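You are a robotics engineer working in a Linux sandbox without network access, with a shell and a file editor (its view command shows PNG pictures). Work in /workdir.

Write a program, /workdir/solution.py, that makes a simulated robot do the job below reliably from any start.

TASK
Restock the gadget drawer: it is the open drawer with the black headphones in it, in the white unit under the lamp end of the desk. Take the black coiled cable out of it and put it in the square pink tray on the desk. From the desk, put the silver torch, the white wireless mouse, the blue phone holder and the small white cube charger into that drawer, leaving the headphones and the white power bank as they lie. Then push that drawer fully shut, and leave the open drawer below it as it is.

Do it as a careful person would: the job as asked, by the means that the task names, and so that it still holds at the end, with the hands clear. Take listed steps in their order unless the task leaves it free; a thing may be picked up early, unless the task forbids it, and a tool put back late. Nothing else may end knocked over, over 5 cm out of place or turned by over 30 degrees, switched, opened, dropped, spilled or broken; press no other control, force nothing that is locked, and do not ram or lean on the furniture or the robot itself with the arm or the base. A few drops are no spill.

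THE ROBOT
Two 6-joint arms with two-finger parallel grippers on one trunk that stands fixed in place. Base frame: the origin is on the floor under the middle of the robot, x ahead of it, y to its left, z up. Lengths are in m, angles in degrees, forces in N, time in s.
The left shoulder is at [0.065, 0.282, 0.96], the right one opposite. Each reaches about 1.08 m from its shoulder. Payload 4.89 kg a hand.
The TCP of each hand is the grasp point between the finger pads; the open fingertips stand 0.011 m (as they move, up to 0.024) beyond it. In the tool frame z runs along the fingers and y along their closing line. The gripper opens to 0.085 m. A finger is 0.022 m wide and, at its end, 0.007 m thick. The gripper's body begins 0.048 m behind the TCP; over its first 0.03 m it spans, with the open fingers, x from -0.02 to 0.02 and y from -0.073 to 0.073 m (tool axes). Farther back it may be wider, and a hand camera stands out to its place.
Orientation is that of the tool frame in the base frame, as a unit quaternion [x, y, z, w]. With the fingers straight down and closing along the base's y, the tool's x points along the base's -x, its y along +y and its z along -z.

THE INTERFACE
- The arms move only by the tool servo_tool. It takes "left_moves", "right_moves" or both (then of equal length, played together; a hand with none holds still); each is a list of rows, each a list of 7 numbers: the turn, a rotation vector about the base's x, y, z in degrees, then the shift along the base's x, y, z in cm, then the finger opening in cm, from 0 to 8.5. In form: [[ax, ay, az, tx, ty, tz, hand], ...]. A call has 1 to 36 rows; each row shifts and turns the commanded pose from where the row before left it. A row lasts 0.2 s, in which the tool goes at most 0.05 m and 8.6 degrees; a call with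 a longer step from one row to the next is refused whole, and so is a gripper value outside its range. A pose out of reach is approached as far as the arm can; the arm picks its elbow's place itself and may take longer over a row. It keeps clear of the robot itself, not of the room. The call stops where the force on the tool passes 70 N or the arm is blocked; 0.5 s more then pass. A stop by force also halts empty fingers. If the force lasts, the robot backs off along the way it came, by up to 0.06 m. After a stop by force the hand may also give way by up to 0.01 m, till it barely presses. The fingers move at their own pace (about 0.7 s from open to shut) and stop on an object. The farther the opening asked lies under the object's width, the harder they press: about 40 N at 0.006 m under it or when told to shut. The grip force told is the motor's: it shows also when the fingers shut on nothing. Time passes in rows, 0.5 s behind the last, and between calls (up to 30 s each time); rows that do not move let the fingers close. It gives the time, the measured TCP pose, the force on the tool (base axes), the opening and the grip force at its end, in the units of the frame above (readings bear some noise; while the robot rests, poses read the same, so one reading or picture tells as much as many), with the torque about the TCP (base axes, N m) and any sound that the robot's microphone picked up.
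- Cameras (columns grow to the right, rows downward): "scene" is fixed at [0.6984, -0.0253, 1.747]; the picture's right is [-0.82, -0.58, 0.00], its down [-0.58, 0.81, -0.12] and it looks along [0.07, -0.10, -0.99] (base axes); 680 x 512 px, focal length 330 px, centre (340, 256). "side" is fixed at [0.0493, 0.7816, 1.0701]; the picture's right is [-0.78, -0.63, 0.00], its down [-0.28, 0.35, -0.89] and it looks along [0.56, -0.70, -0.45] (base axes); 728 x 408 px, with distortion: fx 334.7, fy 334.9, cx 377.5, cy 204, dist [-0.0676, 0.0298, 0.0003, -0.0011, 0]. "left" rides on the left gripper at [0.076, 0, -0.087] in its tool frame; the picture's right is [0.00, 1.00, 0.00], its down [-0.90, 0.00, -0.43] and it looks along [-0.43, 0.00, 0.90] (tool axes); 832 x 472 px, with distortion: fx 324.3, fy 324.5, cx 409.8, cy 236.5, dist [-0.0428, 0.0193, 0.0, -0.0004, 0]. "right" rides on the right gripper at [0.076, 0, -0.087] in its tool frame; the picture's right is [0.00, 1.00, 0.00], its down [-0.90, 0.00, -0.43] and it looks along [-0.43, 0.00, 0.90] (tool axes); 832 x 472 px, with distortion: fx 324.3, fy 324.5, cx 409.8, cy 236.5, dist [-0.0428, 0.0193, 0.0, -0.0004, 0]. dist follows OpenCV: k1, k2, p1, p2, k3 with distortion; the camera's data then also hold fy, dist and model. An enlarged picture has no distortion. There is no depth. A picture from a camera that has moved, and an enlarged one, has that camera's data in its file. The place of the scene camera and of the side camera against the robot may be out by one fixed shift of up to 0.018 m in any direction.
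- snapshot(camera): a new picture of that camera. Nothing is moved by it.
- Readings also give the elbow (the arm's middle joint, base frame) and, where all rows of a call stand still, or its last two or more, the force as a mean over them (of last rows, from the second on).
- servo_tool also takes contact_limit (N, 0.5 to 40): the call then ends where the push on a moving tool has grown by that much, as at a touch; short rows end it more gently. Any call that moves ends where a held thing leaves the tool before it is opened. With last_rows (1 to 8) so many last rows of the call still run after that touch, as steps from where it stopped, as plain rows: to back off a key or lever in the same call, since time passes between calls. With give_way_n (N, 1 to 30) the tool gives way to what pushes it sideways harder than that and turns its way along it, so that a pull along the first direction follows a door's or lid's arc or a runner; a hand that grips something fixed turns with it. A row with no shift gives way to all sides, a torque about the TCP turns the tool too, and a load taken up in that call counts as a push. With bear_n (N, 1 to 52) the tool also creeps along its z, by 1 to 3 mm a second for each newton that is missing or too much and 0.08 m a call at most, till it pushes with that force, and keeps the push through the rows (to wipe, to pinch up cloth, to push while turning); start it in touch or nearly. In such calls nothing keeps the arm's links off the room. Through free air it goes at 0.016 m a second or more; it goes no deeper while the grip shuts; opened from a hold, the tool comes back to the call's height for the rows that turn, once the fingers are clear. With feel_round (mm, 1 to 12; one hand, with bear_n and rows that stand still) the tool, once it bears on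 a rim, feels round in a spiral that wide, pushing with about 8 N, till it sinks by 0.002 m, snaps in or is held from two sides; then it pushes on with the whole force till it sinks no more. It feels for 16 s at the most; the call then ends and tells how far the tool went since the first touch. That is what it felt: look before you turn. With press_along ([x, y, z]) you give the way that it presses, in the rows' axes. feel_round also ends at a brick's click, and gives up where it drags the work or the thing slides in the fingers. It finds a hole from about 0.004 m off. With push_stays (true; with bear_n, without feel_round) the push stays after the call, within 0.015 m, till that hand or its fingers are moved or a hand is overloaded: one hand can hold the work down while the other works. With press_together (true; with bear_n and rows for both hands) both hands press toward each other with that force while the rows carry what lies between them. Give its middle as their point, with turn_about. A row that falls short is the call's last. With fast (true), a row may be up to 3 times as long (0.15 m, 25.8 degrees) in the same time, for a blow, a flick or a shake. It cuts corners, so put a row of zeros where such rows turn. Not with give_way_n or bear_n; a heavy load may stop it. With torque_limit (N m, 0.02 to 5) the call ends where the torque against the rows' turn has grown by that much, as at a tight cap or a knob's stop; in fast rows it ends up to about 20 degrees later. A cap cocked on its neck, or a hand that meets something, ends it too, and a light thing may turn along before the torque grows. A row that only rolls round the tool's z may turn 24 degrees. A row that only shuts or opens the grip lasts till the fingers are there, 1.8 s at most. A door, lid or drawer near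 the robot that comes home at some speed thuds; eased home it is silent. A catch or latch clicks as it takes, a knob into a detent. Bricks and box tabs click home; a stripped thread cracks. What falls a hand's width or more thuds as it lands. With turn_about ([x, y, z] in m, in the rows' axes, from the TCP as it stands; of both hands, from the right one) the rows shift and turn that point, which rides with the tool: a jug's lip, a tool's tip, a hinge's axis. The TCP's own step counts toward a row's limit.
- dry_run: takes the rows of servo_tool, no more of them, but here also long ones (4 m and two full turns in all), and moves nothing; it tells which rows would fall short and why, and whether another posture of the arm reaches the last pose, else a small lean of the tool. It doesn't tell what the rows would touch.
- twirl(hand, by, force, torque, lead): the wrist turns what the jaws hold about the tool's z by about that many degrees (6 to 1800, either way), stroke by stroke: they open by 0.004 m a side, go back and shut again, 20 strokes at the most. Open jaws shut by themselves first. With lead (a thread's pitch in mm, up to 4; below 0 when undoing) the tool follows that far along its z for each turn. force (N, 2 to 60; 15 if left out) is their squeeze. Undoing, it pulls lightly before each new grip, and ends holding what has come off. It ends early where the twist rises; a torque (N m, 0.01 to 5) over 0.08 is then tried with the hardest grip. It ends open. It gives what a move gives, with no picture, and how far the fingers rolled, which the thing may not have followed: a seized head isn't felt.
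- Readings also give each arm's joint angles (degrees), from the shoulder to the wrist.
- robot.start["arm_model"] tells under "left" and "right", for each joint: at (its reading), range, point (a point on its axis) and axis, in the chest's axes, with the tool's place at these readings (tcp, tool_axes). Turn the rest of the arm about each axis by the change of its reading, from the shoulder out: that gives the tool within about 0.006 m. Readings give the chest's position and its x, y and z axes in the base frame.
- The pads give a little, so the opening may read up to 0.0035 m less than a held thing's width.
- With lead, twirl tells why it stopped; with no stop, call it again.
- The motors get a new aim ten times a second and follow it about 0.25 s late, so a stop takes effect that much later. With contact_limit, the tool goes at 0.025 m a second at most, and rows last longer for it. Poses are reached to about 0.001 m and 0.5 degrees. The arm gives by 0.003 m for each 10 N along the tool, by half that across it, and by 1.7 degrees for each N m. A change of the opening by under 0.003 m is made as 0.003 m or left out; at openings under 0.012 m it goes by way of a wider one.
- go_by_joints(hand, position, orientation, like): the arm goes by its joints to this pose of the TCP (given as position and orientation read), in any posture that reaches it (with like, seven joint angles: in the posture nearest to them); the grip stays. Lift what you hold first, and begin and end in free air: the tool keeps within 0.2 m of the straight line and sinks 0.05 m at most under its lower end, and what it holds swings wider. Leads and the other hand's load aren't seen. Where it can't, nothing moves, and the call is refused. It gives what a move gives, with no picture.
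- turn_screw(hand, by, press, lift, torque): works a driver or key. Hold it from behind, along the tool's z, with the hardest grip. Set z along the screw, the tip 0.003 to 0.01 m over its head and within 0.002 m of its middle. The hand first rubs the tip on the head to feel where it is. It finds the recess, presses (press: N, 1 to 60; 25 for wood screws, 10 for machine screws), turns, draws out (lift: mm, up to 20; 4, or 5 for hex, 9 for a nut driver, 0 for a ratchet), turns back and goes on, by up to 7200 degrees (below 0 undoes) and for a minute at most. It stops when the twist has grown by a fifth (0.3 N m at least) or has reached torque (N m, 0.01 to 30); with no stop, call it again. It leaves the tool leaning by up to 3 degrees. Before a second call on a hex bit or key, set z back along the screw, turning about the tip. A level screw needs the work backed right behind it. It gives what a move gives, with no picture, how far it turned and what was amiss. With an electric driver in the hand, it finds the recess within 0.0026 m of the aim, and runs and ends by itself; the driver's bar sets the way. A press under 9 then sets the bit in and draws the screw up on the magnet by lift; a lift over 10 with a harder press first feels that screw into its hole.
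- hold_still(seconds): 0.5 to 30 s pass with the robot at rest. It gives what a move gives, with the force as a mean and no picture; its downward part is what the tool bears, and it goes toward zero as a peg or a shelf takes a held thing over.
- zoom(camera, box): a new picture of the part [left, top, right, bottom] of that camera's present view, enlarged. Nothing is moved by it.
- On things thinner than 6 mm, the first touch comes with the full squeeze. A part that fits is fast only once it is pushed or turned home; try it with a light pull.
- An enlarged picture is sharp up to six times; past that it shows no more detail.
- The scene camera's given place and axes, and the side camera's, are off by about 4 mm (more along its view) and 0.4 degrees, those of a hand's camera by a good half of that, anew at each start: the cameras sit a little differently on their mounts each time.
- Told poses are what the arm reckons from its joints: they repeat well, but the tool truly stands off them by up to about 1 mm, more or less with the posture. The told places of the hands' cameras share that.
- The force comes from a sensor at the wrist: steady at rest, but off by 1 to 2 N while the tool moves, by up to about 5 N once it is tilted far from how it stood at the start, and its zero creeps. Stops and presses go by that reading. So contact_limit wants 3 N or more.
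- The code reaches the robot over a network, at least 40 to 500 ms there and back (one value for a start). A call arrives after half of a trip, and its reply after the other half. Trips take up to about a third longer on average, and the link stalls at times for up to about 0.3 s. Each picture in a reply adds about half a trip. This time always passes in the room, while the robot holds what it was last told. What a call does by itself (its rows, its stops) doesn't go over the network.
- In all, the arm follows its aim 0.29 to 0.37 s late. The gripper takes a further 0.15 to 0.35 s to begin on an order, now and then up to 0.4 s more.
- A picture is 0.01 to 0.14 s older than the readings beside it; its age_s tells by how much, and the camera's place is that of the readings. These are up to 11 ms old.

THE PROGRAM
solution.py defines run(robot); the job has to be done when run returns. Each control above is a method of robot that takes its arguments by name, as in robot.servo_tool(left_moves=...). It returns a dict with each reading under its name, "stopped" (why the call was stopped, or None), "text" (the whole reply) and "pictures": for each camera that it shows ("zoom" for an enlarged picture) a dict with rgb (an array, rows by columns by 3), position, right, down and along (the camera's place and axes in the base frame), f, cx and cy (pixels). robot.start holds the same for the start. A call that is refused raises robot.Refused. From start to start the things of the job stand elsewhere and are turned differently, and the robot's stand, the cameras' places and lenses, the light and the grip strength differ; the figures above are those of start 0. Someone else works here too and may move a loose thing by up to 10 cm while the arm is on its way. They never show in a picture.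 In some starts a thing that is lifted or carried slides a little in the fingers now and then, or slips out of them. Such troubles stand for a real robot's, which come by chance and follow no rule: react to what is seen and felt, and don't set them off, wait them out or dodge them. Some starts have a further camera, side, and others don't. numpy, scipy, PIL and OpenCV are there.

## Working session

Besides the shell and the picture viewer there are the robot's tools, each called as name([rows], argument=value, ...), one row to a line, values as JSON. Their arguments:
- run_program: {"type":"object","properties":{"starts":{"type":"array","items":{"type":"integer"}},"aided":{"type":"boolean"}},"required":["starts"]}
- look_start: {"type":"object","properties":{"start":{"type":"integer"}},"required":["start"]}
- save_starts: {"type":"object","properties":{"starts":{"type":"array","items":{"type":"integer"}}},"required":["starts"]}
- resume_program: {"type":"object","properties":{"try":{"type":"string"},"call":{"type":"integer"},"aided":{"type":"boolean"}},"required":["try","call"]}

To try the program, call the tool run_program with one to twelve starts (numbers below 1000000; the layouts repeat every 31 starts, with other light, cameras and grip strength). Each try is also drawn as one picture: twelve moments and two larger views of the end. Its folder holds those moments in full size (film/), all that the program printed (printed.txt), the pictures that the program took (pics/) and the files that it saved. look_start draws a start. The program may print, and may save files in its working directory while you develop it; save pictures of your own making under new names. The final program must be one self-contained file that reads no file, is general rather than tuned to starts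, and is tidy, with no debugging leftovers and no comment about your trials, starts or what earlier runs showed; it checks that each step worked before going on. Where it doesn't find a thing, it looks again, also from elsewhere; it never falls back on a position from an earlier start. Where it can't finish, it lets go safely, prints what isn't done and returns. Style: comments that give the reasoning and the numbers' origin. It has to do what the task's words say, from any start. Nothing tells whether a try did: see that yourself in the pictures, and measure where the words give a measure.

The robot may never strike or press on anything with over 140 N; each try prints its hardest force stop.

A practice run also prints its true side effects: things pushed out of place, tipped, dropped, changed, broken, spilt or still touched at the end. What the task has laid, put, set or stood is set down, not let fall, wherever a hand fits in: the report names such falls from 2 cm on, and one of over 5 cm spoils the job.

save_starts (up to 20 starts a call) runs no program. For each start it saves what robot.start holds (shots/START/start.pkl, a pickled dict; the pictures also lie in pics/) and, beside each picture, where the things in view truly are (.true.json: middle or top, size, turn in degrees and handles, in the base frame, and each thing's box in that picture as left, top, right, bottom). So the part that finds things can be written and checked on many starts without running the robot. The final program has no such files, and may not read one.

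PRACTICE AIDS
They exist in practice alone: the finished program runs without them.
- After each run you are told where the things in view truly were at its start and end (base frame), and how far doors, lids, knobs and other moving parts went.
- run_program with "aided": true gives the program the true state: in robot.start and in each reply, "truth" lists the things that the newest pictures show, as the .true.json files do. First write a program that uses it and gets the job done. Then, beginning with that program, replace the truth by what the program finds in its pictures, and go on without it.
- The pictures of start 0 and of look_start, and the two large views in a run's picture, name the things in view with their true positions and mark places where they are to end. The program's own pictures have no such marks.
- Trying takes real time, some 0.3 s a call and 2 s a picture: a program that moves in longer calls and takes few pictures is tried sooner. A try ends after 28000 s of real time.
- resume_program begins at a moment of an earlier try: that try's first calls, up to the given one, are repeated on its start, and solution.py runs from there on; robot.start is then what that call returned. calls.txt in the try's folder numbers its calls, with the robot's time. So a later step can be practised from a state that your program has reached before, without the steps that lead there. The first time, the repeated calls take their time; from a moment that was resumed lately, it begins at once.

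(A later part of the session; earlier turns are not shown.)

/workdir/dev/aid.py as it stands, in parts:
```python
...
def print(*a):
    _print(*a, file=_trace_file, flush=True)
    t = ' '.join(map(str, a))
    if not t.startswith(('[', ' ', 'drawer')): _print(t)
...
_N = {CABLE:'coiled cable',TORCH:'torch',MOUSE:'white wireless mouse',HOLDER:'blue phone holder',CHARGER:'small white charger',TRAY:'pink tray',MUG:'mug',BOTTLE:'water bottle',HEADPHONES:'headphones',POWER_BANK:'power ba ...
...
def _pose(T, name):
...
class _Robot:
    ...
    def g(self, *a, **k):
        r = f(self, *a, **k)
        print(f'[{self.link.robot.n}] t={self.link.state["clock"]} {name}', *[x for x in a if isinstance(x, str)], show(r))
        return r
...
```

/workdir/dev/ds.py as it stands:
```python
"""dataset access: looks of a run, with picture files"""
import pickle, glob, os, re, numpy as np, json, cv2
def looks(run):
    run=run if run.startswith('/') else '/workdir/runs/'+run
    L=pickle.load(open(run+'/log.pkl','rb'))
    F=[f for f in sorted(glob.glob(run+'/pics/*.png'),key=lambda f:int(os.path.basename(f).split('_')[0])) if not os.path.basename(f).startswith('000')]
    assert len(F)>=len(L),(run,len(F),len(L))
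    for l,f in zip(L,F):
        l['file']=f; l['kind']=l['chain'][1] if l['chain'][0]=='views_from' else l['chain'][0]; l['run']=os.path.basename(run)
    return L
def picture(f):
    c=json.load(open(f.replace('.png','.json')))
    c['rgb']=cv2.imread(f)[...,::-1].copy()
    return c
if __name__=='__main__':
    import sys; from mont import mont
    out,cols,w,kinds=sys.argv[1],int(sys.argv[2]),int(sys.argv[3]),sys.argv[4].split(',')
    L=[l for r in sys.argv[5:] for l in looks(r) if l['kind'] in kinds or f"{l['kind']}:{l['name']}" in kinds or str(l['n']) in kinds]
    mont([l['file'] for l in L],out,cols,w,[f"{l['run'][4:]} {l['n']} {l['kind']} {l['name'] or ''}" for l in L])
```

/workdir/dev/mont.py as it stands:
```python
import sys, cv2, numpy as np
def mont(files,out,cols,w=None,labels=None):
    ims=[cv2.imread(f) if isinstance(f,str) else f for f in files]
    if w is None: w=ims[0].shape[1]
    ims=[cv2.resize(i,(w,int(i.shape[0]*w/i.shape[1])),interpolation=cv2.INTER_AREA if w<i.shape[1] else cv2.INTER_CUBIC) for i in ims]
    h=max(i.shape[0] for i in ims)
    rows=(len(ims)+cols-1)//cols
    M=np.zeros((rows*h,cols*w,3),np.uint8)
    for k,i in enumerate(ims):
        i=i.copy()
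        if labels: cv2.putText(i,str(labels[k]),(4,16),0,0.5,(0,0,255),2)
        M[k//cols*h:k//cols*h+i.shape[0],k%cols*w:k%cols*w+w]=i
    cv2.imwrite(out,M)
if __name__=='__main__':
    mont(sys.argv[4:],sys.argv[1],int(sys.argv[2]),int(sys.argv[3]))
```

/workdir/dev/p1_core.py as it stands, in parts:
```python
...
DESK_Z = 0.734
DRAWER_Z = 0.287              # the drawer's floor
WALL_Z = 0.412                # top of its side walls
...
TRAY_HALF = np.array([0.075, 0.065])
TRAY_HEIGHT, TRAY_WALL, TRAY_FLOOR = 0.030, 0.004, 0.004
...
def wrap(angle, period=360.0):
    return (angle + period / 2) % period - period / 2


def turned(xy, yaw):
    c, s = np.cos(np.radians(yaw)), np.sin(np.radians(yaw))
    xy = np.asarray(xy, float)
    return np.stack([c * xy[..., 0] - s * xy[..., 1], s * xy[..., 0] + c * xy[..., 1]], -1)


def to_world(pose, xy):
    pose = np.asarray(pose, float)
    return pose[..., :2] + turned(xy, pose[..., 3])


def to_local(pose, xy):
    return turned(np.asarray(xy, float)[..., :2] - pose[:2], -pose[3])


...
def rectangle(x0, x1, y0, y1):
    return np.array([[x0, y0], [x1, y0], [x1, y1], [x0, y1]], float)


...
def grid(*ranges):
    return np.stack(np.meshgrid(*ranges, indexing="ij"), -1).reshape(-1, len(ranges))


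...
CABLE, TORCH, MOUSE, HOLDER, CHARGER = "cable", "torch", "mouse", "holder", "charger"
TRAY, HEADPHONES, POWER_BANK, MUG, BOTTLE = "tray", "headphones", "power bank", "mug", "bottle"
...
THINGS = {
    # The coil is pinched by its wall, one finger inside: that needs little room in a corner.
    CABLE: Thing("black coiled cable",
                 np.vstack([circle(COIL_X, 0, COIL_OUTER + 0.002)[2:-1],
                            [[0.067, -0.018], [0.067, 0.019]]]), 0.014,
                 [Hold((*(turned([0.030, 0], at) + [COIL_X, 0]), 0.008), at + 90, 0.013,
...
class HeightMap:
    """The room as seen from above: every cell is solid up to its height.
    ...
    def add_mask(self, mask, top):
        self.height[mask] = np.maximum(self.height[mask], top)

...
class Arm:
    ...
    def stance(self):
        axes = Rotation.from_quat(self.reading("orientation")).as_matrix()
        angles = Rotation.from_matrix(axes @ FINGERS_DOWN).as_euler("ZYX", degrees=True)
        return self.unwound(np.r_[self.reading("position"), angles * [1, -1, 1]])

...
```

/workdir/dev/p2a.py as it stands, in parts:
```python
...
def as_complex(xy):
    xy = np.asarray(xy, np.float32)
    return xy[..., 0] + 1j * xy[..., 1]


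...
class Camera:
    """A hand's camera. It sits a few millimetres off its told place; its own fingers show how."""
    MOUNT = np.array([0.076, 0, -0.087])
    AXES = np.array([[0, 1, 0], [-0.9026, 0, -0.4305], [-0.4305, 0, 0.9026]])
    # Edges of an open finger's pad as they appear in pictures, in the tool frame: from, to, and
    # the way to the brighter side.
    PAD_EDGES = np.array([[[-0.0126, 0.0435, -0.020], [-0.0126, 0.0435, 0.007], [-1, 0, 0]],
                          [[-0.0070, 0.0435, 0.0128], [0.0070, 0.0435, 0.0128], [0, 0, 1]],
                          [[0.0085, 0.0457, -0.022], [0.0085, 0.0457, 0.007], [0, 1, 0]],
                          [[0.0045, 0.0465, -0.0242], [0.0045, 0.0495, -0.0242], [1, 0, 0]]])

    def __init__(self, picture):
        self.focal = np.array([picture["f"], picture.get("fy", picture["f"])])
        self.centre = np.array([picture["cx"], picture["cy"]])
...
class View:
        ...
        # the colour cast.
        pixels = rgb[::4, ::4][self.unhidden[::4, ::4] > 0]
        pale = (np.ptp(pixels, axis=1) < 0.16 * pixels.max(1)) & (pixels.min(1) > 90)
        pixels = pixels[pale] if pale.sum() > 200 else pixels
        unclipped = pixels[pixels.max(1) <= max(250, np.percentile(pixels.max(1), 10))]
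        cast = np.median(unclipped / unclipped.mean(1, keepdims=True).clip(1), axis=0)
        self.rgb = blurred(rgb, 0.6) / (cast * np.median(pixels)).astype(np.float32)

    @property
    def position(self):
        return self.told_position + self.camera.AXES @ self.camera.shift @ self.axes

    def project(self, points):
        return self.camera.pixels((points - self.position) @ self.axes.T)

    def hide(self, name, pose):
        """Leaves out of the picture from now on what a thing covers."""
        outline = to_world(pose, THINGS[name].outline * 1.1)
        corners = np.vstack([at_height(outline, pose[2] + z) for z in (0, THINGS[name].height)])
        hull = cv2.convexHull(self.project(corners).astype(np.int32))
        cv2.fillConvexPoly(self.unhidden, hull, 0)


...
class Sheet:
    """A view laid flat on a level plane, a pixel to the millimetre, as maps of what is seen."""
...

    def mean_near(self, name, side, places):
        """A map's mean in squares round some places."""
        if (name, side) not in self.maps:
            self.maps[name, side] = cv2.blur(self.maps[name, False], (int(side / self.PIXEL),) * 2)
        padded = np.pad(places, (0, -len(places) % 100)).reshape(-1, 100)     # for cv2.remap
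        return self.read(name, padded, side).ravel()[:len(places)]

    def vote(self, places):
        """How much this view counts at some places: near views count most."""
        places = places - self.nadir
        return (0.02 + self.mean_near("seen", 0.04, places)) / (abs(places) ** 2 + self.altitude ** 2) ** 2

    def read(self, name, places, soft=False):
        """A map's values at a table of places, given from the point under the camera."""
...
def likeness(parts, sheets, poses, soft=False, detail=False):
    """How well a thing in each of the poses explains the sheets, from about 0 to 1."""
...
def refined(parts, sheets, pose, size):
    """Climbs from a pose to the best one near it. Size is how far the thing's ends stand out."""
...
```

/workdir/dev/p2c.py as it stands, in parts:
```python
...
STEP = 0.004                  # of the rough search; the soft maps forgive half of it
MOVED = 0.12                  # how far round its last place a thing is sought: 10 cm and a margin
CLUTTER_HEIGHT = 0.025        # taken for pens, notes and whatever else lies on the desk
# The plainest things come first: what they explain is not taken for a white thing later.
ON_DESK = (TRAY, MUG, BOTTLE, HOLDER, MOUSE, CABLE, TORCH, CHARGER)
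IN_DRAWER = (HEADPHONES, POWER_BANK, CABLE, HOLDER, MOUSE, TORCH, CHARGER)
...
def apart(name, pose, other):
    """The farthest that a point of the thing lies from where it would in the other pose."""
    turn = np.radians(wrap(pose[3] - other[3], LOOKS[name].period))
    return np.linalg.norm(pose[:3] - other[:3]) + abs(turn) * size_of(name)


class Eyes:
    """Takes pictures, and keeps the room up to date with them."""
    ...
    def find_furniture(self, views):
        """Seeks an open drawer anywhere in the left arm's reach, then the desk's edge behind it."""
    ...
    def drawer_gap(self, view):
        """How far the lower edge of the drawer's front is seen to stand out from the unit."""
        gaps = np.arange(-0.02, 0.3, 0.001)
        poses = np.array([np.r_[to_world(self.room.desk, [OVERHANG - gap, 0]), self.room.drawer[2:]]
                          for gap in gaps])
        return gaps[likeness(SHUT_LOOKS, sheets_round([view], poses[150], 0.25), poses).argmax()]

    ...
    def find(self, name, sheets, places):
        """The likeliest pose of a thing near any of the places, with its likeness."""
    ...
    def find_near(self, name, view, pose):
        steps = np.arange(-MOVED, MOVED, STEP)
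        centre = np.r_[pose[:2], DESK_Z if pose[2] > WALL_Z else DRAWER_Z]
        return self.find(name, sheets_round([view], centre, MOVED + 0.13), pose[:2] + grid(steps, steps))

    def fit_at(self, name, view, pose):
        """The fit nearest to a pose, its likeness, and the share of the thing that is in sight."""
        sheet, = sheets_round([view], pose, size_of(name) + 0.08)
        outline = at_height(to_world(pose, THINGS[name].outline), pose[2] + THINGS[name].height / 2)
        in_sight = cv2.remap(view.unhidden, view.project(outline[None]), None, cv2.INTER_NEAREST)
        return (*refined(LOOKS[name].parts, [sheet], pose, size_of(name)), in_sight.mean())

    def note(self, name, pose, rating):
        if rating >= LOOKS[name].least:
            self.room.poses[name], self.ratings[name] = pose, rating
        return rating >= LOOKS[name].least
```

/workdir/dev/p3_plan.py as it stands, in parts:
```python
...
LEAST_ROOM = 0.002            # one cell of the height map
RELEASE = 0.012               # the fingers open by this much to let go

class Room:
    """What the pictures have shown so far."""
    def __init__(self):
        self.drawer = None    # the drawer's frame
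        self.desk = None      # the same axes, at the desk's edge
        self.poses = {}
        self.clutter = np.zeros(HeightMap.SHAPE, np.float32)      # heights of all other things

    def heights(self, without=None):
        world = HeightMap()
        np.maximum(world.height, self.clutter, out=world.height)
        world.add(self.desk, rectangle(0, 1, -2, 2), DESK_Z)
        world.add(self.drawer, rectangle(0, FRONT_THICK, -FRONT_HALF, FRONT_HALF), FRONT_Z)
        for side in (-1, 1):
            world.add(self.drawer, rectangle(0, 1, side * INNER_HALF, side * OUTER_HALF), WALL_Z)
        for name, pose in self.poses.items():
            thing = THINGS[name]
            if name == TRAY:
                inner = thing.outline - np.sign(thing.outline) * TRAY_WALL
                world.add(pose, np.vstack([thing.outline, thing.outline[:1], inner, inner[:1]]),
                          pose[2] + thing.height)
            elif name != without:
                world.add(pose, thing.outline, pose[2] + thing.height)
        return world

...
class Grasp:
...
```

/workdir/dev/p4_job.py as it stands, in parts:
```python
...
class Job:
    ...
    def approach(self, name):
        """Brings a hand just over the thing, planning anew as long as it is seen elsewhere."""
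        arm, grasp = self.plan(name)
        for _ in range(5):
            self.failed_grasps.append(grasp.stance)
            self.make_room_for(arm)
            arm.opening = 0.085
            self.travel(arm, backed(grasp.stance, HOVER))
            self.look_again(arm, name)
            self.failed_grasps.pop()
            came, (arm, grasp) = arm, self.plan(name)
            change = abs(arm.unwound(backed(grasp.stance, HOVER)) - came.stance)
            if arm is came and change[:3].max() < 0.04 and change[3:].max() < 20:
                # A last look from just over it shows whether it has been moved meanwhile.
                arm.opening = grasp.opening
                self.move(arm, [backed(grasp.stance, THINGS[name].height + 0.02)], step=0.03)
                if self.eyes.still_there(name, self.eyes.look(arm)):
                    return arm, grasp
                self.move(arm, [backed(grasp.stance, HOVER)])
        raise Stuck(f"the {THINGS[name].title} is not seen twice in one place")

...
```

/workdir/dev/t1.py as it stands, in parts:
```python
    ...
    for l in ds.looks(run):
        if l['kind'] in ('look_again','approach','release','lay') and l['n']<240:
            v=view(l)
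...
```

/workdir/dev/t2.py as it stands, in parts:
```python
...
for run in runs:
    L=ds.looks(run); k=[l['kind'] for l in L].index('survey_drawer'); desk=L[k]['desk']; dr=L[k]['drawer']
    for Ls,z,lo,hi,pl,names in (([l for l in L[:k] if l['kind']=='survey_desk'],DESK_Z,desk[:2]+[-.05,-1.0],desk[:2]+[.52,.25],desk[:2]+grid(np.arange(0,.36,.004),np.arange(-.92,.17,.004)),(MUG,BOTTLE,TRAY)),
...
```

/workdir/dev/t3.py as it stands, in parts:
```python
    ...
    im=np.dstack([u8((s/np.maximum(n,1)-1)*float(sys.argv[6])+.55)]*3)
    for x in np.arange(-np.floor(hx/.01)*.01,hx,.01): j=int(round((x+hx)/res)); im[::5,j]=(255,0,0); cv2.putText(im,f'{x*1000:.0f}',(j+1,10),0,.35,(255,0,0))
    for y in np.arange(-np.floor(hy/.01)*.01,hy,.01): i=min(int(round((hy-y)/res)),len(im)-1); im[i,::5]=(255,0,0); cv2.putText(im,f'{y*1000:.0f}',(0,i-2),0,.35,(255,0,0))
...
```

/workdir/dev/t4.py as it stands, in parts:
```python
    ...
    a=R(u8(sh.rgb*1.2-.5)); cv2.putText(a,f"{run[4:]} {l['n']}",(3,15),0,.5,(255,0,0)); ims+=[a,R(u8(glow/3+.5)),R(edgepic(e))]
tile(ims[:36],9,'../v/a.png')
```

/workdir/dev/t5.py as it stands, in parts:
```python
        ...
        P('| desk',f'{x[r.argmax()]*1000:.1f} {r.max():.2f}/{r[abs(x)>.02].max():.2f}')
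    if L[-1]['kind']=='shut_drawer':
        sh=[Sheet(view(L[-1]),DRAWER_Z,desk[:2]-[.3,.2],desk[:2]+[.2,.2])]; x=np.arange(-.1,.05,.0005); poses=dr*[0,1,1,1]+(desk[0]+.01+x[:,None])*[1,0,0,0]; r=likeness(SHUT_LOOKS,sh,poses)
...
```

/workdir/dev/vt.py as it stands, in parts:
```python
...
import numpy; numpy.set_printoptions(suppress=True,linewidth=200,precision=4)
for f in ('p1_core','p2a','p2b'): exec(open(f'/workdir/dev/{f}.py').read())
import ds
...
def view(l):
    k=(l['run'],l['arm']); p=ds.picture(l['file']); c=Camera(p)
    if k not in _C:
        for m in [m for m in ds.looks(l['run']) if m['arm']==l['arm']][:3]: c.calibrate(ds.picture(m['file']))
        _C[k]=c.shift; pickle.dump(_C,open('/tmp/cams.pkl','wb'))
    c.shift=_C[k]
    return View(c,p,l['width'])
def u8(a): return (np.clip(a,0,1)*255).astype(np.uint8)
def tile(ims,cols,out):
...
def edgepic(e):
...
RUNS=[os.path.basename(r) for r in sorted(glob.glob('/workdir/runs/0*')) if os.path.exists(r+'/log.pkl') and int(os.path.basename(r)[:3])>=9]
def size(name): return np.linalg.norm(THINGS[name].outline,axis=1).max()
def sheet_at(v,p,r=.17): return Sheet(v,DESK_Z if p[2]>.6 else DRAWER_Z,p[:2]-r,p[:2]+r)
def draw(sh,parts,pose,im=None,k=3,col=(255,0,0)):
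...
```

```bash
cd /workdir/dev; export OMP_NUM_THREADS=1; python3 - <<'E'
s=open('p2c.py').read()
s=s[:s.index("    def note(")]
s+='''    def note(self, name, pose, rating, margin=0.0):
        """Believes a fit if it is good enough, and says whether it was."""
        good = rating >= LOOKS[name].least + margin
        if good:
            self.room.poses[name], self.ratings[name] = pose, rating
        return good

    def forget(self, name, mistaken=False):
        pose = self.room.poses.pop(name, None)
        self.room.set_down.discard(name)
        if mistaken and pose is not None:
            self.mistakes.append((name, pose))

    def update(self, name, view):
        """Finds a thing anew in a close picture. It may have been moved since the last one."""
        if not self.note(name, *self.find_near(name, view, self.room.poses[name])):
            self.forget(name, mistaken=True)
        self.refresh(view, name)

    def still_there(self, name, view):
        pose, rating, _ = self.fit_at(name, view, self.room.poses[name])
        return rating > 0.8 * LOOKS[name].least and apart(name, pose, self.room.poses[name]) < 0.01

    def confirm(self, name, view):
        """Looks at a thing that was set down. A white one may be lost in the glare of a white floor."""
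        self.refresh(view, name)
        pose = self.room.poses[name]
        seen = (self.note(name, *self.fit_at(name, view, pose)[:2])
                or self.note(name, *self.find_near(name, view, pose), SURE))
        if not seen and name not in (TORCH, CHARGER):
            self.forget(name)

    def update_held(self, held, stance, view):
        """The cable turns a little in the fingers, and has only millimetres to spare in the tray."""
        pose = held.pose_at(stance)
        if held.name == CABLE:
            fit, rating, _ = self.fit_at(CABLE, view, pose)
            if rating > LOOKS[CABLE].least:
                held.pose, held.stance = fit, stance
        view.hide(held.name, pose)
        self.refresh(view)

    # All things -----------------------------------------------------------------------------
    def refresh(self, view, skip=None):
        """Notes which of the things close under the camera have clearly been moved."""
        for name, pose in list(self.room.poses.items()):
            offset = view.position - pose[:3]
            if name in (skip, MUG, BOTTLE) or not np.hypot(*offset[:2]) / 1.2 < offset[2] < 0.45:
                continue
            fit, rating, in_sight = self.fit_at(name, view, pose)
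            if in_sight > 0.5 and rating < LOOKS[name].least + SURE:
                fit, rating = self.find_near(name, view, pose)
            if in_sight > 0.5 and fit is not None and apart(name, fit, pose) > 0.012:
                self.note(name, fit, rating, SURE)

    def survey(self, views, names, frame, x_range, y_range):
        """Seeks things all over a part of a surface. Of two fits of a thing the better one counts."""
        corners = to_world(frame, rectangle(*x_range, *y_range))
        sheets = [Sheet(view, frame[2], corners.min(0) - 0.08, corners.max(0) + 0.14) for view in views]
        places = to_world(frame, grid(np.arange(*x_range, STEP), np.arange(*y_range, STEP)))
        for name in names:
            pose, rating = self.find(name, sheets, places)
            if name not in self.room.poses or rating > self.ratings[name]:
                self.note(name, pose, rating)
        return sheets

    def survey_drawer(self, views, names):
        room = self.room
        sheet = Sheet(views[0], WALL_Z, room.drawer[:2] - 0.25, room.drawer[:2] + 0.35)
        drawer, rating = refined(DRAWER_LOOKS, [sheet], room.drawer, 0.25)
        if rating > 0.4:
            room.drawer = drawer
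        depth = to_local(room.drawer, room.desk)[0]
        self.survey(views, [name for name in IN_DRAWER if name in names], room.drawer,
                    (0.025, depth), (-0.135, 0.135))

    def survey_desk(self, views, names):
        """Covers the desk as far as the arms reach, and marks what else lies there as clutter."""
        sheets = self.survey(views, [name for name in ON_DESK if name in names], self.room.desk,
                             (-0.01, 0.37), (-0.95, 0.19))
        world = HeightMap()
        cells = HeightMap.ORIGIN + HeightMap.CELL * np.indices(HeightMap.SHAPE).transpose(1, 2, 0)
        x, y = np.moveaxis(to_local(self.room.desk, cells), -1, 0)
        chosen = (x > 0.012) & (x < 0.45) & (y > -1.0) & (y < 0.175)
        places = as_complex(cells[chosen])
        votes = marks = 1e-6
        for sheet in sheets:
            covered = np.zeros_like(sheet.maps["seen", False])
            for name, pose in self.room.poses.items():
                if pose[2] >= DESK_Z:
                    sheet.cover(covered, to_world(pose, THINGS[name].outline), THINGS[name].height)
            free = sheet.maps["seen", False] * (1 - cv2.dilate(covered, np.ones((15, 15))))
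            odd = np.max([sheet.maps[colour, False] for colour in
                          ("dark", "gaudy", "rose", "blue", "green", "busy")], 0)
            sheet.maps["free", False], sheet.maps["odd", False] = free, odd * free
            lifted = (places - sheet.nadir) * sheet.altitude / (sheet.altitude - 0.008)
            votes += sheet.vote(places) * sheet.mean_near("free", 0.003, lifted)
            marks += sheet.vote(places) * sheet.mean_near("odd", 0.003, lifted) * 1
        mask = np.zeros(HeightMap.SHAPE, np.uint8)
        mask[chosen] = marks > CL * votes + 1e-5
        # Closing fills a white pen between its edges; opening drops the mere outline of a flat mat.
        for operation, cells in ((cv2.MORPH_CLOSE, 11), (cv2.MORPH_OPEN, 5)):
            mask = cv2.morphologyEx(mask, operation, cv2.getStructuringElement(cv2.MORPH_ELLIPSE, (cells, cells)))
        self.room.clutter = mask > 0
CL=0.6
'''
s=s.replace("CLUTTER_HEIGHT = 0.025        # taken for pens, notes and whatever else lies on the desk\n","SURE = 0.12                   # likeness over the least that it takes to overrule what was known\n")
open('p2c.py','w').write(s)

s=open('p2a.py').read()
s=s.replace('''    def mean_near(''','''    def cover(self, layer, outline, height):
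        """Paints into a layer what an upright thing covers."""
        zooms = np.array([[1], [self.altitude / (self.altitude - height)]])
        places = ((as_complex(outline) - self.nadir) * zooms + self.nadir - self.corner).ravel() / self.PIXEL
        cv2.fillConvexPoly(layer, cv2.convexHull(np.c_[places.real, places.imag].astype(np.int32)), 1)

    def mean_near(''')
open('p2a.py','w').write(s)

s=open('p3_plan.py').read()
s=s.replace('''        self.clutter = np.zeros(HeightMap.SHAPE, np.float32)      # heights of all other things

    def heights(self, without=None):
        world = HeightMap()
        np.maximum(world.height, self.clutter, out=world.height)
''','''        self.set_down = set()     # things that a hand set down where they lie
        self.clutter = np.zeros(HeightMap.SHAPE, bool)            # all other things on the desk

    def floor_at(self, pose):
        if pose[2] < DESK_Z:
            return DRAWER_Z
        in_tray = TRAY in self.poses and (abs(to_local(self.poses[TRAY], pose)) < TRAY_HALF).all()
        return DESK_Z + TRAY_FLOOR * in_tray

    def heights(self, without=None, clutter=True):
        world = HeightMap()
        if clutter:
            world.add_mask(self.clutter, DESK_Z + CLUTTER_HEIGHT)
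''').replace("RELEASE = 0.012 ","CLUTTER_HEIGHT = 0.022        # taken for pens, notes and whatever else lies on the desk\nRELEASE = 0.012 ")
s=s.replace('''    @property
    def load(self):''','''    def pose_at(self, stance):
        """Where the held thing is when the hand has another stance."""
        pose = self.pose + (stance - self.stance)[:4]
        pose[:2] = stance[:2] - turned(to_local(self.pose, self.stance), pose[3])
        return pose

    @property
    def load(self):''')
s=s.replace("elif name != without:","elif name != without:").replace("            if name == TRAY:\n                inner","            if name == TRAY and without != TRAY:\n                inner")
open('p3_plan.py','w').write(s)
s=open('vt.py').read().replace("('p1_core','p2a','p2b')","('p1_core','p2a','p2b','p2c','p3_plan')")
open('vt.py','w').write(s)
E
cat > t6.py <<'E'
exec(open('vt.py').read())
# replay of Eyes on logged looks
R=[]; ims=[]
def err(name,p,q): return np.r_[to_local(p,q)*1000,wrap(q[3]-p[3],LOOKS[name].period)].round(1)
def truth(Ls,name):
    p=[q for q in (_pose(l['truth'],name) for l in Ls) if q is not None]; return p[-1] if p else None
for run in RUNS[int(sys.argv[1])::int(sys.argv[2])]:
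    t0=time.time(); L=ds.looks(run); k=[l['kind'] for l in L].index('survey_drawer'); room=Room(); E=Eyes(None,room)
    assert E.find_furniture([view(l) for l in L[:2]])
    E.survey_desk([view(l) for l in L[2:k]],set(ON_DESK)-{CABLE}); E.survey_drawer([view(l) for l in L[k:k+2]],{CABLE,HEADPHONES,POWER_BANK})
    ims.append(u8(room.heights().height[280:500,:720]*12-8.6))
    for name in THINGS:
        p=truth(L[:k+2],name); q=room.poses.get(name)
        R.append(dict(run=run,kind='survey',name=name,e=None if q is None else err(name,p,q),s=E.ratings.get(name,0),n=0))
    for l in L[k+2:]:
        if l['n']>240: break
        v=view(l); name=l['name']; p=name and _pose(l['truth'],name); before={a:b.copy() for a,b in room.poses.items()}; rec=dict(run=run,kind=l['kind'],name=name,n=l['n'])
        if l['kind']=='look_again':
            if name not in room.poses or np.linalg.norm(room.poses[name][:2]-l['poses'][name][:2])>.02: room.poses[name]=l['poses'][name]
            E.update(name,v); q=room.poses.get(name); R.append(dict(rec,e=None if q is None or p is None else err(name,p,q),s=E.ratings.get(name,0)))
        elif l['kind']=='approach' and name in room.poses:
            q,s,sight=E.fit_at(name,v,room.poses[name]); ok=E.still_there(name,v); moved=np.linalg.norm(p[:2]-l['poses'][name][:2])>.005
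            if ok==moved or moved: print(run,l['n'],name,'still_there',ok,'moved',moved,round(s,2),round(apart(name,q,room.poses[name]),4))
            if not moved: R.append(dict(rec,e=err(name,p,q),s=s,ap=apart(name,q,room.poses[name])))
        elif l['kind']=='lay':
            h=l['held']; E.forget(name); g=Grasp(name,h['pose'],h['stance'],h['width'],0,0); ex=g.pose_at(l['stance']); E.update_held(g,l['stance'],v)
            if name==CABLE and p is not None: R.append(dict(rec,e=err(name,p,g.pose_at(l['stance'])),s=E.fit_at(name,view(l),ex)[1],e0=err(name,p,ex)))
        elif l['kind']=='release':
            room.poses[name]=l['poses'][name]; E.ratings[name]=0; E.confirm(name,v); q=room.poses.get(name); R.append(dict(rec,e=None if q is None or p is None else err(name,p,q),s=E.ratings[name]))
        elif l['kind']=='work': E.refresh(v)
        elif l['kind']=='shut_drawer': R.append(dict(rec,name='gap',e=np.r_[E.drawer_gap(v)*1000,0,0],s=0))
        for a,b in room.poses.items():
            if a!=name and a in before and (b!=before[a]).any(): print(run,l['n'],l['kind'],'REFRESH',a,err(a,before[a],b),'true err',_pose(l['truth'],a) is not None and err(a,_pose(l['truth'],a),b),round(E.ratings[a],2))
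pickle.dump((R,ims),open(f'/tmp/R6_{sys.argv[1]}.pkl','wb'))
E
cat > t6r.py <<'E'
exec(open('vt.py').read())
D=[pickle.load(open(f'/tmp/R6_{i}.pkl','rb')) for i in (0,1)]; R=D[0][0]+D[1][0]; tile((D[0][1]+D[1][1])[:24],3,'../v/a.png')
for kind in dict.fromkeys(r['kind'] for r in R):
  for name in dict.fromkeys(r['name'] for r in R):
    t=[r for r in R if r['kind']==kind and r['name']==name]
    if not t: continue
    e=np.array([[999]*3 if r['e'] is None else r['e'] for r in t]); s=np.array([r['s'] for r in t]); bad=(abs(e-np.median(e,0))>[6,5,6]).any(1)|(s==0)&(name!='gap')
    print(kind[:8].ljust(8),name[:8].ljust(8),len(t),'m',e[~bad].mean(0).round(1),'sd',e[~bad].std(0).round(1),'s',np.percentile(s,[0,10,50]).round(2),*(['ap',round(max(r['ap'] for r in t),4)] if 'ap' in t[0] else []),*[(r['run'][2:].replace('start',''),r['n'],ee.round().tolist(),round(float(r['s']),2)) for r,ee,b in zip(t,e,bad) if b][:6])
E
time (python3 t6.py 0 2 >/tmp/a 2>&1 & python3 t6.py 1 2 >/tmp/b 2>&1; wait); cat /tmp/a /tmp/b | head -50; python3 t6r.py
```

```text
009_start0 122 lay REFRESH torch [62.  44.5 -0.3] true err [59.  43.5 -0.3] 0.38
009_start0 146 release REFRESH torch [-57.2 -46.3   1. ] true err [ 1.5 -2.5  0.7] 0.48
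010_start13 155 lay REFRESH power bank [ 24.9 -22.3  -2.9] true err [ 24.  -22.3  -3. ] 0.45
010_start13 161 release REFRESH power bank [-24.5  22.    2.9] true err [-0.3  1.  -0.1] 0.62
010_start13 167 work REFRESH torch [ -86.6 -106.    87.2] true err [ -86.  -106.5   87.5] 0.37
010_start3 39 cable still_there False moved True 0.09 0.0153
010_start3 151 release REFRESH headphones [-7.5 -4.4 -4.6] true err [-7.5 -4.5 -4.2] 0.6
010_start3 195 work REFRESH headphones [7.7 5.1 4.4] true err [ 0.5 -0.   0.2] 0.67
011_start11 167 work REFRESH torch [ -2.5   0.5 175.7] true err [ -1.5  -0.5 176.1] 0.38
011_start2 92 look_again REFRESH cable [-17.5  21.9  86.2] true err [-18.3  22.6  86.6] 0.38
011_start2 124 release REFRESH headphones [-8.   6.   4.2] true err [-6.5  4.5  4.2] 0.59
011_start2 147 work REFRESH headphones [ 8.1 -6.1 -4.2] true err [ 2. -1.  0.] 0.66
011_start7 93 look_again REFRESH cable [-36.2   2.1 179.7] true err [-35.5   2.  179.7] 0.37
012_start15 181 lay REFRESH power bank [ 76.9 -32.5  -2.9] true err [ 76.9 -32.6  -3. ] 0.47
012_start15 187 release REFRESH power bank [-78.5  29.5   2.2] true err [ 0.   1.  -0.8] 0.65
012_start15 193 work REFRESH torch [-95.  -91.6  86.3] true err [-95.  -92.5  85.6] 0.37
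012_start17 185 work REFRESH torch [ -3.    0.5 175.4] true err [ -2.    0.5 175.1] 0.39
012_start19 59 torch still_there False moved False 0.57 0.0104
012_start19 94 look_again REFRESH cable [-4.1 16.8 40.9] true err [-3.3 17.4 40.9] 0.4
012_start19 130 look_again REFRESH cable [ -8.6 -17.8 -39.6] true err [ 1.9 -1.7  1.3] 0.53
012_start19 132 charger still_there False moved False 0.34 0.0191
012_start19 139 lay REFRESH torch [ -2.  -23.  179.7] true err [ -0.5 -24.5 179.7] 0.39
012_start19 145 release REFRESH torch [   4.1  -22.5 -179.7] true err [-4.5 -2.   0. ] 0.54
012_start20 39 cable still_there False moved True 0.04 0.0043
012_start20 180 lay REFRESH torch [59.  45.7  0.7] true err [58.7 45.5  1. ] 0.41
010_start1 84 release REFRESH charger [-24.3  23.7  -0.5] true err [-23.4  24.1  -0.3] 0.47
010_start1 108 look_again REFRESH charger [ 24.1 -24.4   1.6] true err [ 0.5 -0.5  1.3] 0.78
010_start2 92 look_again REFRESH cable [-39.2   5.9 169. ] true err [-39.4   6.6 168.6] 0.38
011_start10 106 release REFRESH torch [49.  -6.8 -5.9] true err [49.5 -8.5 -5.6] 0.38
011_start10 123 release REFRESH torch [-47.7  -0.6   6.9] true err [ 2.  -4.5  1.3] 0.52
011_start12 181 look_again REFRESH cable [-15.5 -16.4  -3.6] true err [ 0.   0.  -0.6] 0.66
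011_start8 77 torch still_there False moved True 0.04 0.0095
012_start14 151 work REFRESH torch [ -86.  -117.5   87.2] true err [ -85.4 -120.5   88.2] 0.4
012_start2 94 look_again REFRESH cable [-17.   21.7  83.3] true err [-16.9  22.4  83.3] 0.38
012_start2 127 release REFRESH headphones [-3.  -7.  -5.3] true err [-1.  -8.5 -5.1] 0.62
012_start2 151 work REFRESH headphones [2.9 7.3 5.3] true err [ 2.5 -1.5  0.2] 0.68
012_start21 176 release REFRESH headphones [-6.  -3.5 -4.2] true err [-6.5 -3.9 -3.9] 0.64
survey   cable    24 m [0.5 0.3 0.5] sd [1.  1.  0.4] s [0.67 0.72 0.77]
survey   torch    24 m [ 1.4 -1.1  0.5] sd [1.3 1.2 0.8] s [0.25 0.38 0.47] ('1_5', 0, [-5.0, -0.0, 1.0], 0.48)
survey   mouse    24 m [ 0.1 -0.  -0.1] sd [0.8 0.8 0.5] s [0.51 0.53 0.7 ]
survey   holder   24 m [ 0.  -0.1 -0.3] sd [0.7 0.9 0.5] s [0.69 0.73 0.78]
survey   charger  24 m [ 0.5 -0.5 -0.3] sd [1.  0.8 1.1] s [0.45 0.49 0.61] ('9_0', 0, [14.0, 0.0, 179.0], 0.64) ('2_19', 0, [13.0, 0.0, 179.0], 0.58) ('1_12', 0, [15.0, 1.0, -180.0], 0.59) ('1_4', 0, [13.0, -1.0, -178.0], 0.6)
survey   tray     24 m [-1.7 -0.4 -0. ] sd [0.9 0.7 0.1] s [0.57 0.62 0.67]
survey   headphon 24 m [ 1.  -0.7  0.2] sd [1.  0.7 0.3] s [0.52 0.53 0.55]
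survey   power ba 24 m [-0.4 -0.6 -0. ] sd [1.1 0.7 0.2] s [0.58 0.72 0.77]
survey   mug      24 m [-23.5   1.9   0. ] sd [2.1 1.9 0.2] s [0.56 0.58 0.6 ]
survey   bottle   24 m [ 2.  -1.3 -0.1] sd [1.4 1.  0.3] s [0.89 0.9  0.92]
look_aga cable    28 m [0.9 0.3 0.4] sd [1.3 0.7 0.6] s [0.57 0.68 0.74]
look_aga torch    50 m [ 1.3 -0.3  0.7] sd [1.3 1.3 0.9] s [0.3  0.45 0.62] ('0_13', 56, [11.0, -2.0, -2.0], 0.53) ('0_3', 62, [67.0, 41.0, -14.0], 0.33) ('1_7', 76, [-53.0, -99.0, -79.0], 0.45) ('1_9', 72, [-25.0, -0.0, -179.0], 0.51) ('1_12', 75, [3.0, 36.0, -159.0], 0.3) ('2_14', 76, [-25.0, -0.0, -180.0], 0.55)
look_aga mouse    41 m [-0.1  0.1 -0. ] sd [0.7 0.6 0.4] s [0.58 0.7  0.77]
look_aga holder   22 m [ 0.   0.1 -0.2] sd [0.9 0.6 0.7] s [0.82 0.82 0.83]
look_aga charger  26 m [ 0.7 -0.3  0.2] sd [0.9 0.9 0.8] s [0.36 0.72 0.81] ('9_0', 149, [15.0, -0.0, -180.0], 0.74) ('2_19', 130, [-104.0, -50.0, -22.0], 0.36) ('2_21', 181, [13.0, 0.0, -180.0], 0.63)
approach cable    25 m [0.8 0.  0.8] sd [1.4 0.7 0.8] s [0.4  0.57 0.64] ap 0.0026
approach torch    48 m [ 1.2 -0.7  0.3] sd [1.7 0.8 0.9] s [0.27 0.44 0.61] ap 0.0104 ('0_3', 64, [70.0, 39.0, -13.0], 0.29) ('1_7', 59, [10.0, -2.0, 1.0], 0.57) ('1_7', 78, [-54.0, -99.0, -79.0], 0.4) ('1_9', 74, [-22.0, -0.0, -180.0], 0.47) ('2_15', 78, [-5.0, -1.0, 1.0], 0.65) ('1_12', 77, [2.0, 36.0, -160.0], 0.27)
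approach mouse    41 m [-0.4  0.1 -0.2] sd [0.9 0.6 0.5] s [0.65 0.7  0.77] ap 0.002
approach holder   22 m [-0.   0.2 -0.1] sd [0.8 0.7 0.4] s [0.79 0.8  0.82] ap 0.0021
approach charger  26 m [ 0.7 -0.2  0.1] sd [1.  0.9 1. ] s [0.34 0.67 0.79] ap 0.0191 ('9_0', 151, [15.0, -1.0, 179.0], 0.71) ('2_19', 132, [-95.0, -35.0, -24.0], 0.34) ('2_21', 183, [12.0, 0.0, -180.0], 0.54)
lay      cable    24 m [0.6 0.3 1. ] sd [1.1 1.3 2.3] s [0.2  0.28 0.51] ('1_8', 45, [-0.0, -2.0, -6.0], 0.27)
release  cable    24 m [0.9 0.2 0. ] sd [1.5 1.1 1.2] s [0.47 0.52 0.62]
release  torch    46 m [ 0.5 -0.7  0.3] sd [1.8 0.9 0.6] s [0.39 0.54 0.69]
release  mouse    32 m [ 0.2 -0.1  0. ] sd [0.8 0.7 0.5] s [0.69 0.71 0.74]
release  holder   21 m [-0.4 -0.1  0.1] sd [1.4 0.7 0.8] s [0.66 0.73 0.75]
release  charger  25 m [ 0.4 -0.1  0.4] sd [1.2 0.8 1.3] s [0.39 0.55 0.73]
shut_dra gap      20 m [-4.4  0.   0. ] sd [1. 0. 0.] s [0. 0. 0.]
real	4m4.673s
user	7m36.990s
sys	0m15.834s
```

```bash
cd /workdir/dev; export OMP_NUM_THREADS=1; cat > t7.py <<'E'
exec(open('vt.py').read())
name=sys.argv[1]; r=float(sys.argv[2]); ims=[]; k=max(1,round(.22/r))
for a in sys.argv[3:]:
    run,n=a.split(':'); run=run if 'start' in run else [x for x in RUNS if x[2:].replace('start','')==run][0]; l=[l for l in ds.looks(run) if l['n']==int(n)][0]
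    p=_pose(l['truth'],name); sh=sheet_at(view(l),p,r); q,s=refined(LOOKS[name].parts,[sh],p,size(name))
    print(a,round(s,2),'soft',likeness(LOOKS[name].parts,[sh],q,True).round(2),likeness(LOOKS[name].parts,[sh],q,detail=True)[0].T.round(2),np.r_[to_local(p,q)*1000,q[3]-p[3]].round(1),'z',p[2],l['truth'][_N[name]]['tilt'])
    a_=cv2.resize(u8(sh.rgb*1.0-.25),None,fx=k,fy=k,interpolation=cv2.INTER_CUBIC); b=cv2.resize(edgepic(sh.maps['brighter',False]),None,fx=k,fy=k,interpolation=cv2.INTER_NEAREST)
    draw(sh,LOOKS[name].parts,q,b,k,(255,255,255)); cv2.putText(a_,f"{a} {s:.2f}",(3,15),0,.5,(255,0,0)); ims+=[a_,b]
tile(ims,4,'../v/a.png')
E
python3 t7.py torch .115 0_13:56 0_3:62 1_7:76 1_9:72 1_12:75 2_14:76
```

```text
0_13:56 0.56 soft [0.5] [[ 0.5   0.2   0.74  0.    0.81 -0.79  0.23  0.22  0.  ]] [ 1.9 -1.6 -1.6] z 0.734 0
0_3:62 0.36 soft [0.28] [[ 0.1   0.19  0.48 -0.39  0.98 -0.24  0.49  0.32  0.  ]] [ 4.2 -3.6  0.3] z 0.734 0
1_7:76 0.37 soft [0.26] [[ 0.27  0.2   0.34 -0.38  0.87 -0.38  0.27  0.06  0.  ]] [ 4.6 -3.2  1.6] z 0.734 0
1_9:72 0.48 soft [0.42] [[ 0.4   0.34 -0.34 -0.01  0.75 -0.67  0.32  0.55  0.  ]] [-4.4 -0.9  2.6] z 0.734 0
1_12:75 0.36 soft [0.24] [[-0.    0.64 -0.3   0.03  0.86 -0.2   0.32  0.63  0.  ]] [-4.3  0.   0. ] z 0.734 0
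2_14:76 0.53 soft [0.41] [[ 0.33  0.54 -0.33  0.08  0.88 -0.64  0.3   0.7   0.  ]] [-3.9 -0.7  1.3] z 0.734 0
```

View /workdir/v/a.png

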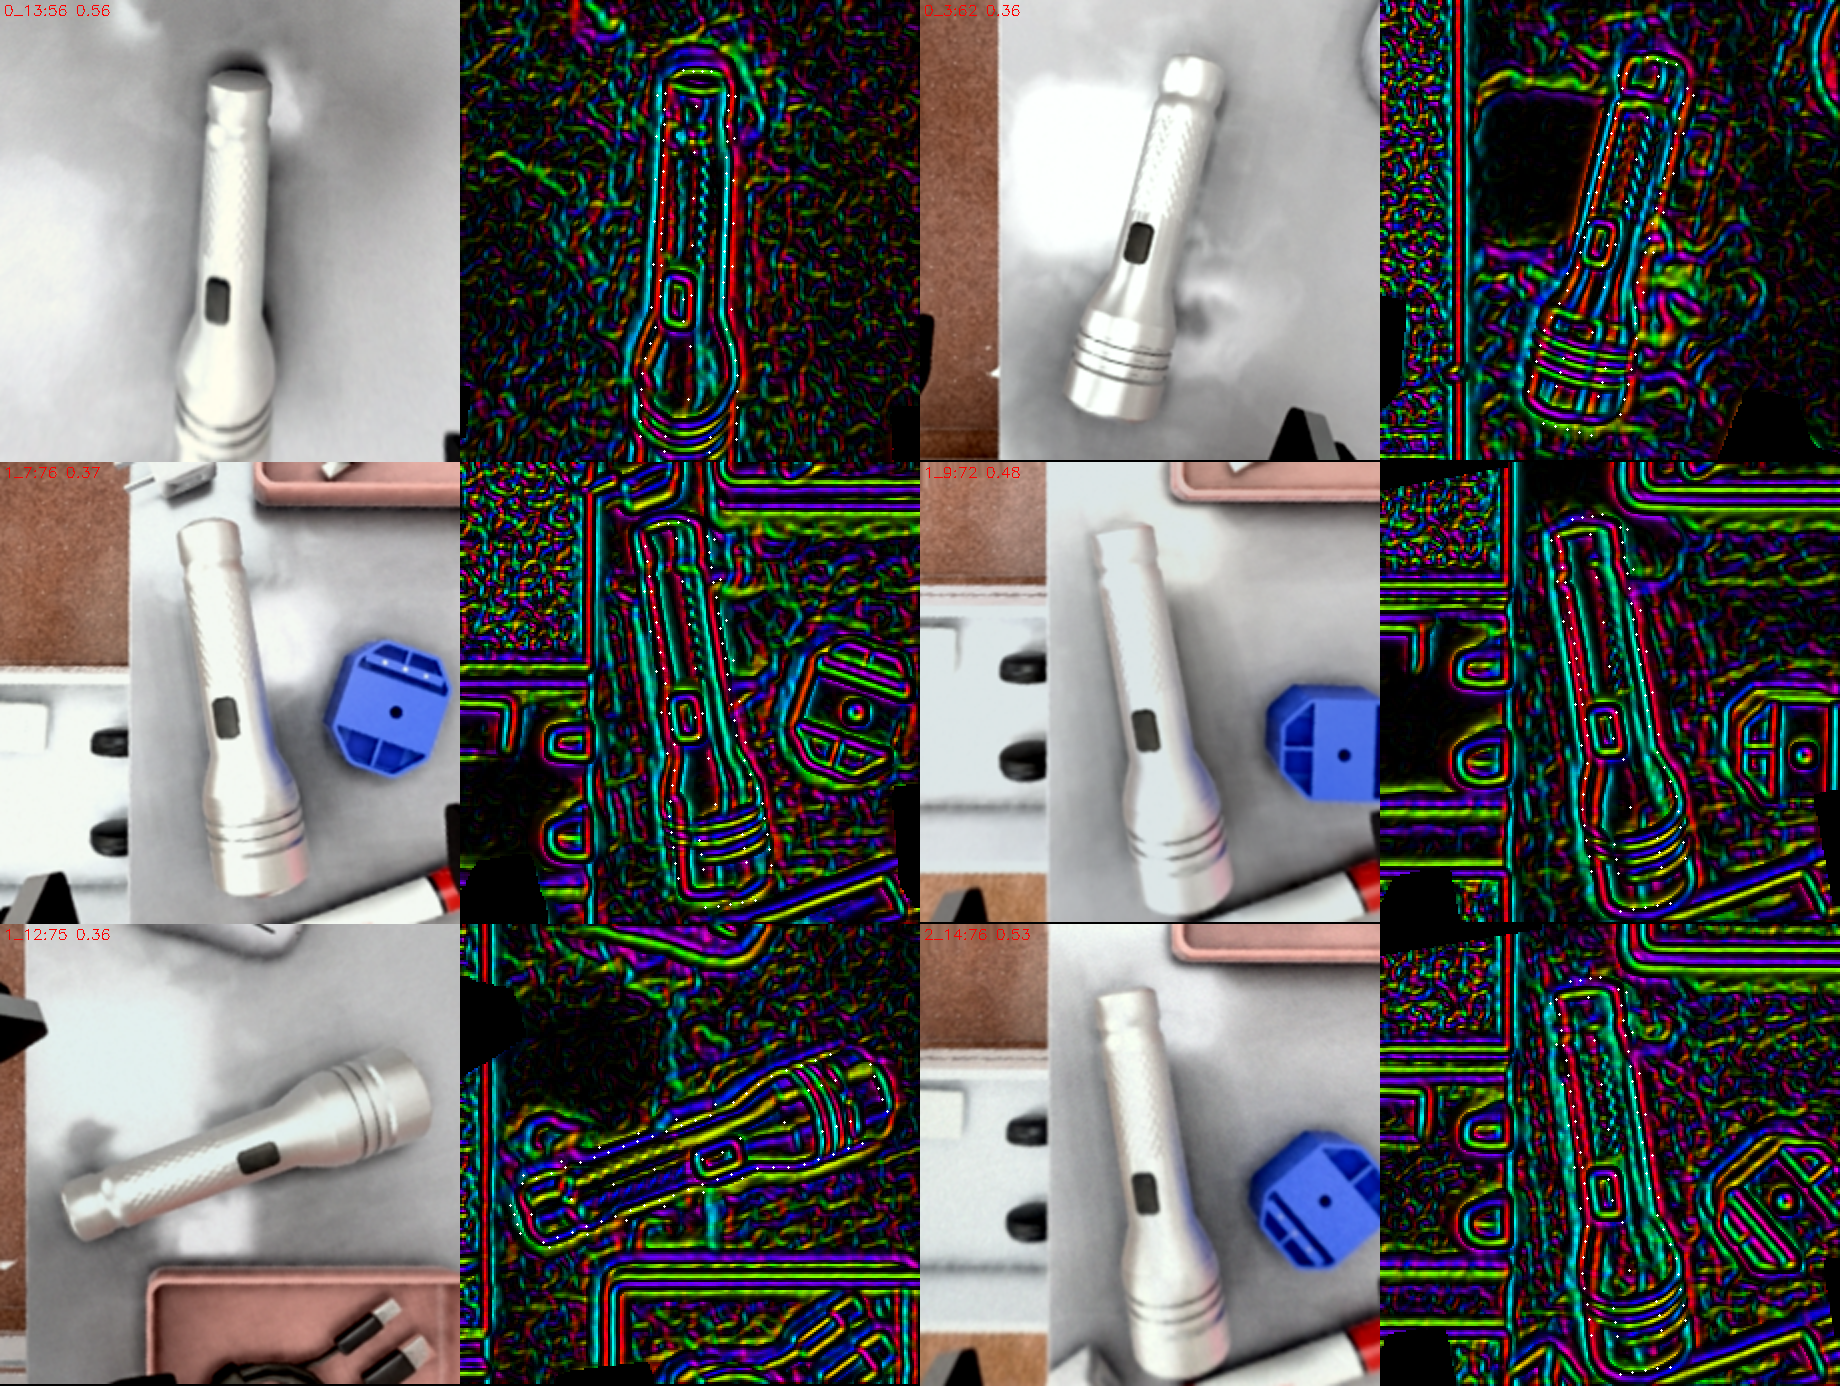

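```bash
cd /workdir/dev; export OMP_NUM_THREADS=1; cat > t8.py <<'E'
exec(open('vt.py').read())
res=.00025; U,V=np.meshgrid(np.arange(-.095,.095,res),np.arange(.035,-.035,-res))
rad=np.interp(U,[-.083,.023,.045,.083],[.0148,.0148,.022,.022]); ax=np.interp(U,[-.083,.083],[.0148,.0235]); Z=ax+np.sqrt(np.maximum(rad**2-V**2,0))
ims=[]
for run in RUNS[::2]:
    for l in ds.looks(run):
        p=_pose(l['truth'],TORCH)
        if p is None or l['n']>100 or l['kind'] not in('look_again','approach') or l['name']!=TORCH: continue
        v=view(l); uv=v.project(np.dstack([to_world(p,np.dstack([U,V])),p[2]+Z])); g=cv2.remap(v.rgb,uv,None,1).mean(2); m=cv2.remap(v.unhidden,uv,None,0)
        ims.append((g/np.median(g[m>0]),m,to_local(p,v.position)/(v.position[2]-p[2])))
out=[]
for sel in (lambda d:d[0]<-.15,lambda d:d[0]>.15):
    S=[(g,m) for g,m,d in ims if sel(d)]; a=sum(g*m for g,m in S)/np.maximum(1,sum(m for g,m in S)); im=np.dstack([u8((a-1)*1.6+.55)]*3)
    for x in np.arange(-.09,.095,.01): j=int(round((x+.095)/res)); im[::6,j]=(255,0,0); cv2.putText(im,f'{x*1000:.0f}',(j+1,10),0,.35,(255,0,0))
    for y in np.arange(-.03,.035,.01): i=int(round((.035-y)/res)); im[i,::6]=(255,0,0)
    out.append(im); print(len(S))
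    pr=a[110:170].mean(0); from scipy.signal import find_peaks; print('dips',(U[0][find_peaks(-pr,prominence=.01)[0]]*1000).round(1))
for g,m,d in ims[::7][:4]: out.append(u8((g-1)*1.3+.55))
tile(out,2,'../v/a.png')
E
python3 t8.py
```

```text
35
dips [-84.7 -66.  -53.  -12.    2.8  50.3  56.5  60.5  80.5]
7
dips [-82.7 -60.  -49.  -34.2 -25.  -19.   -0.2  36.3  47.8  50.5  53.8  56.8  59.8  62.5  83.3  88.5]
```

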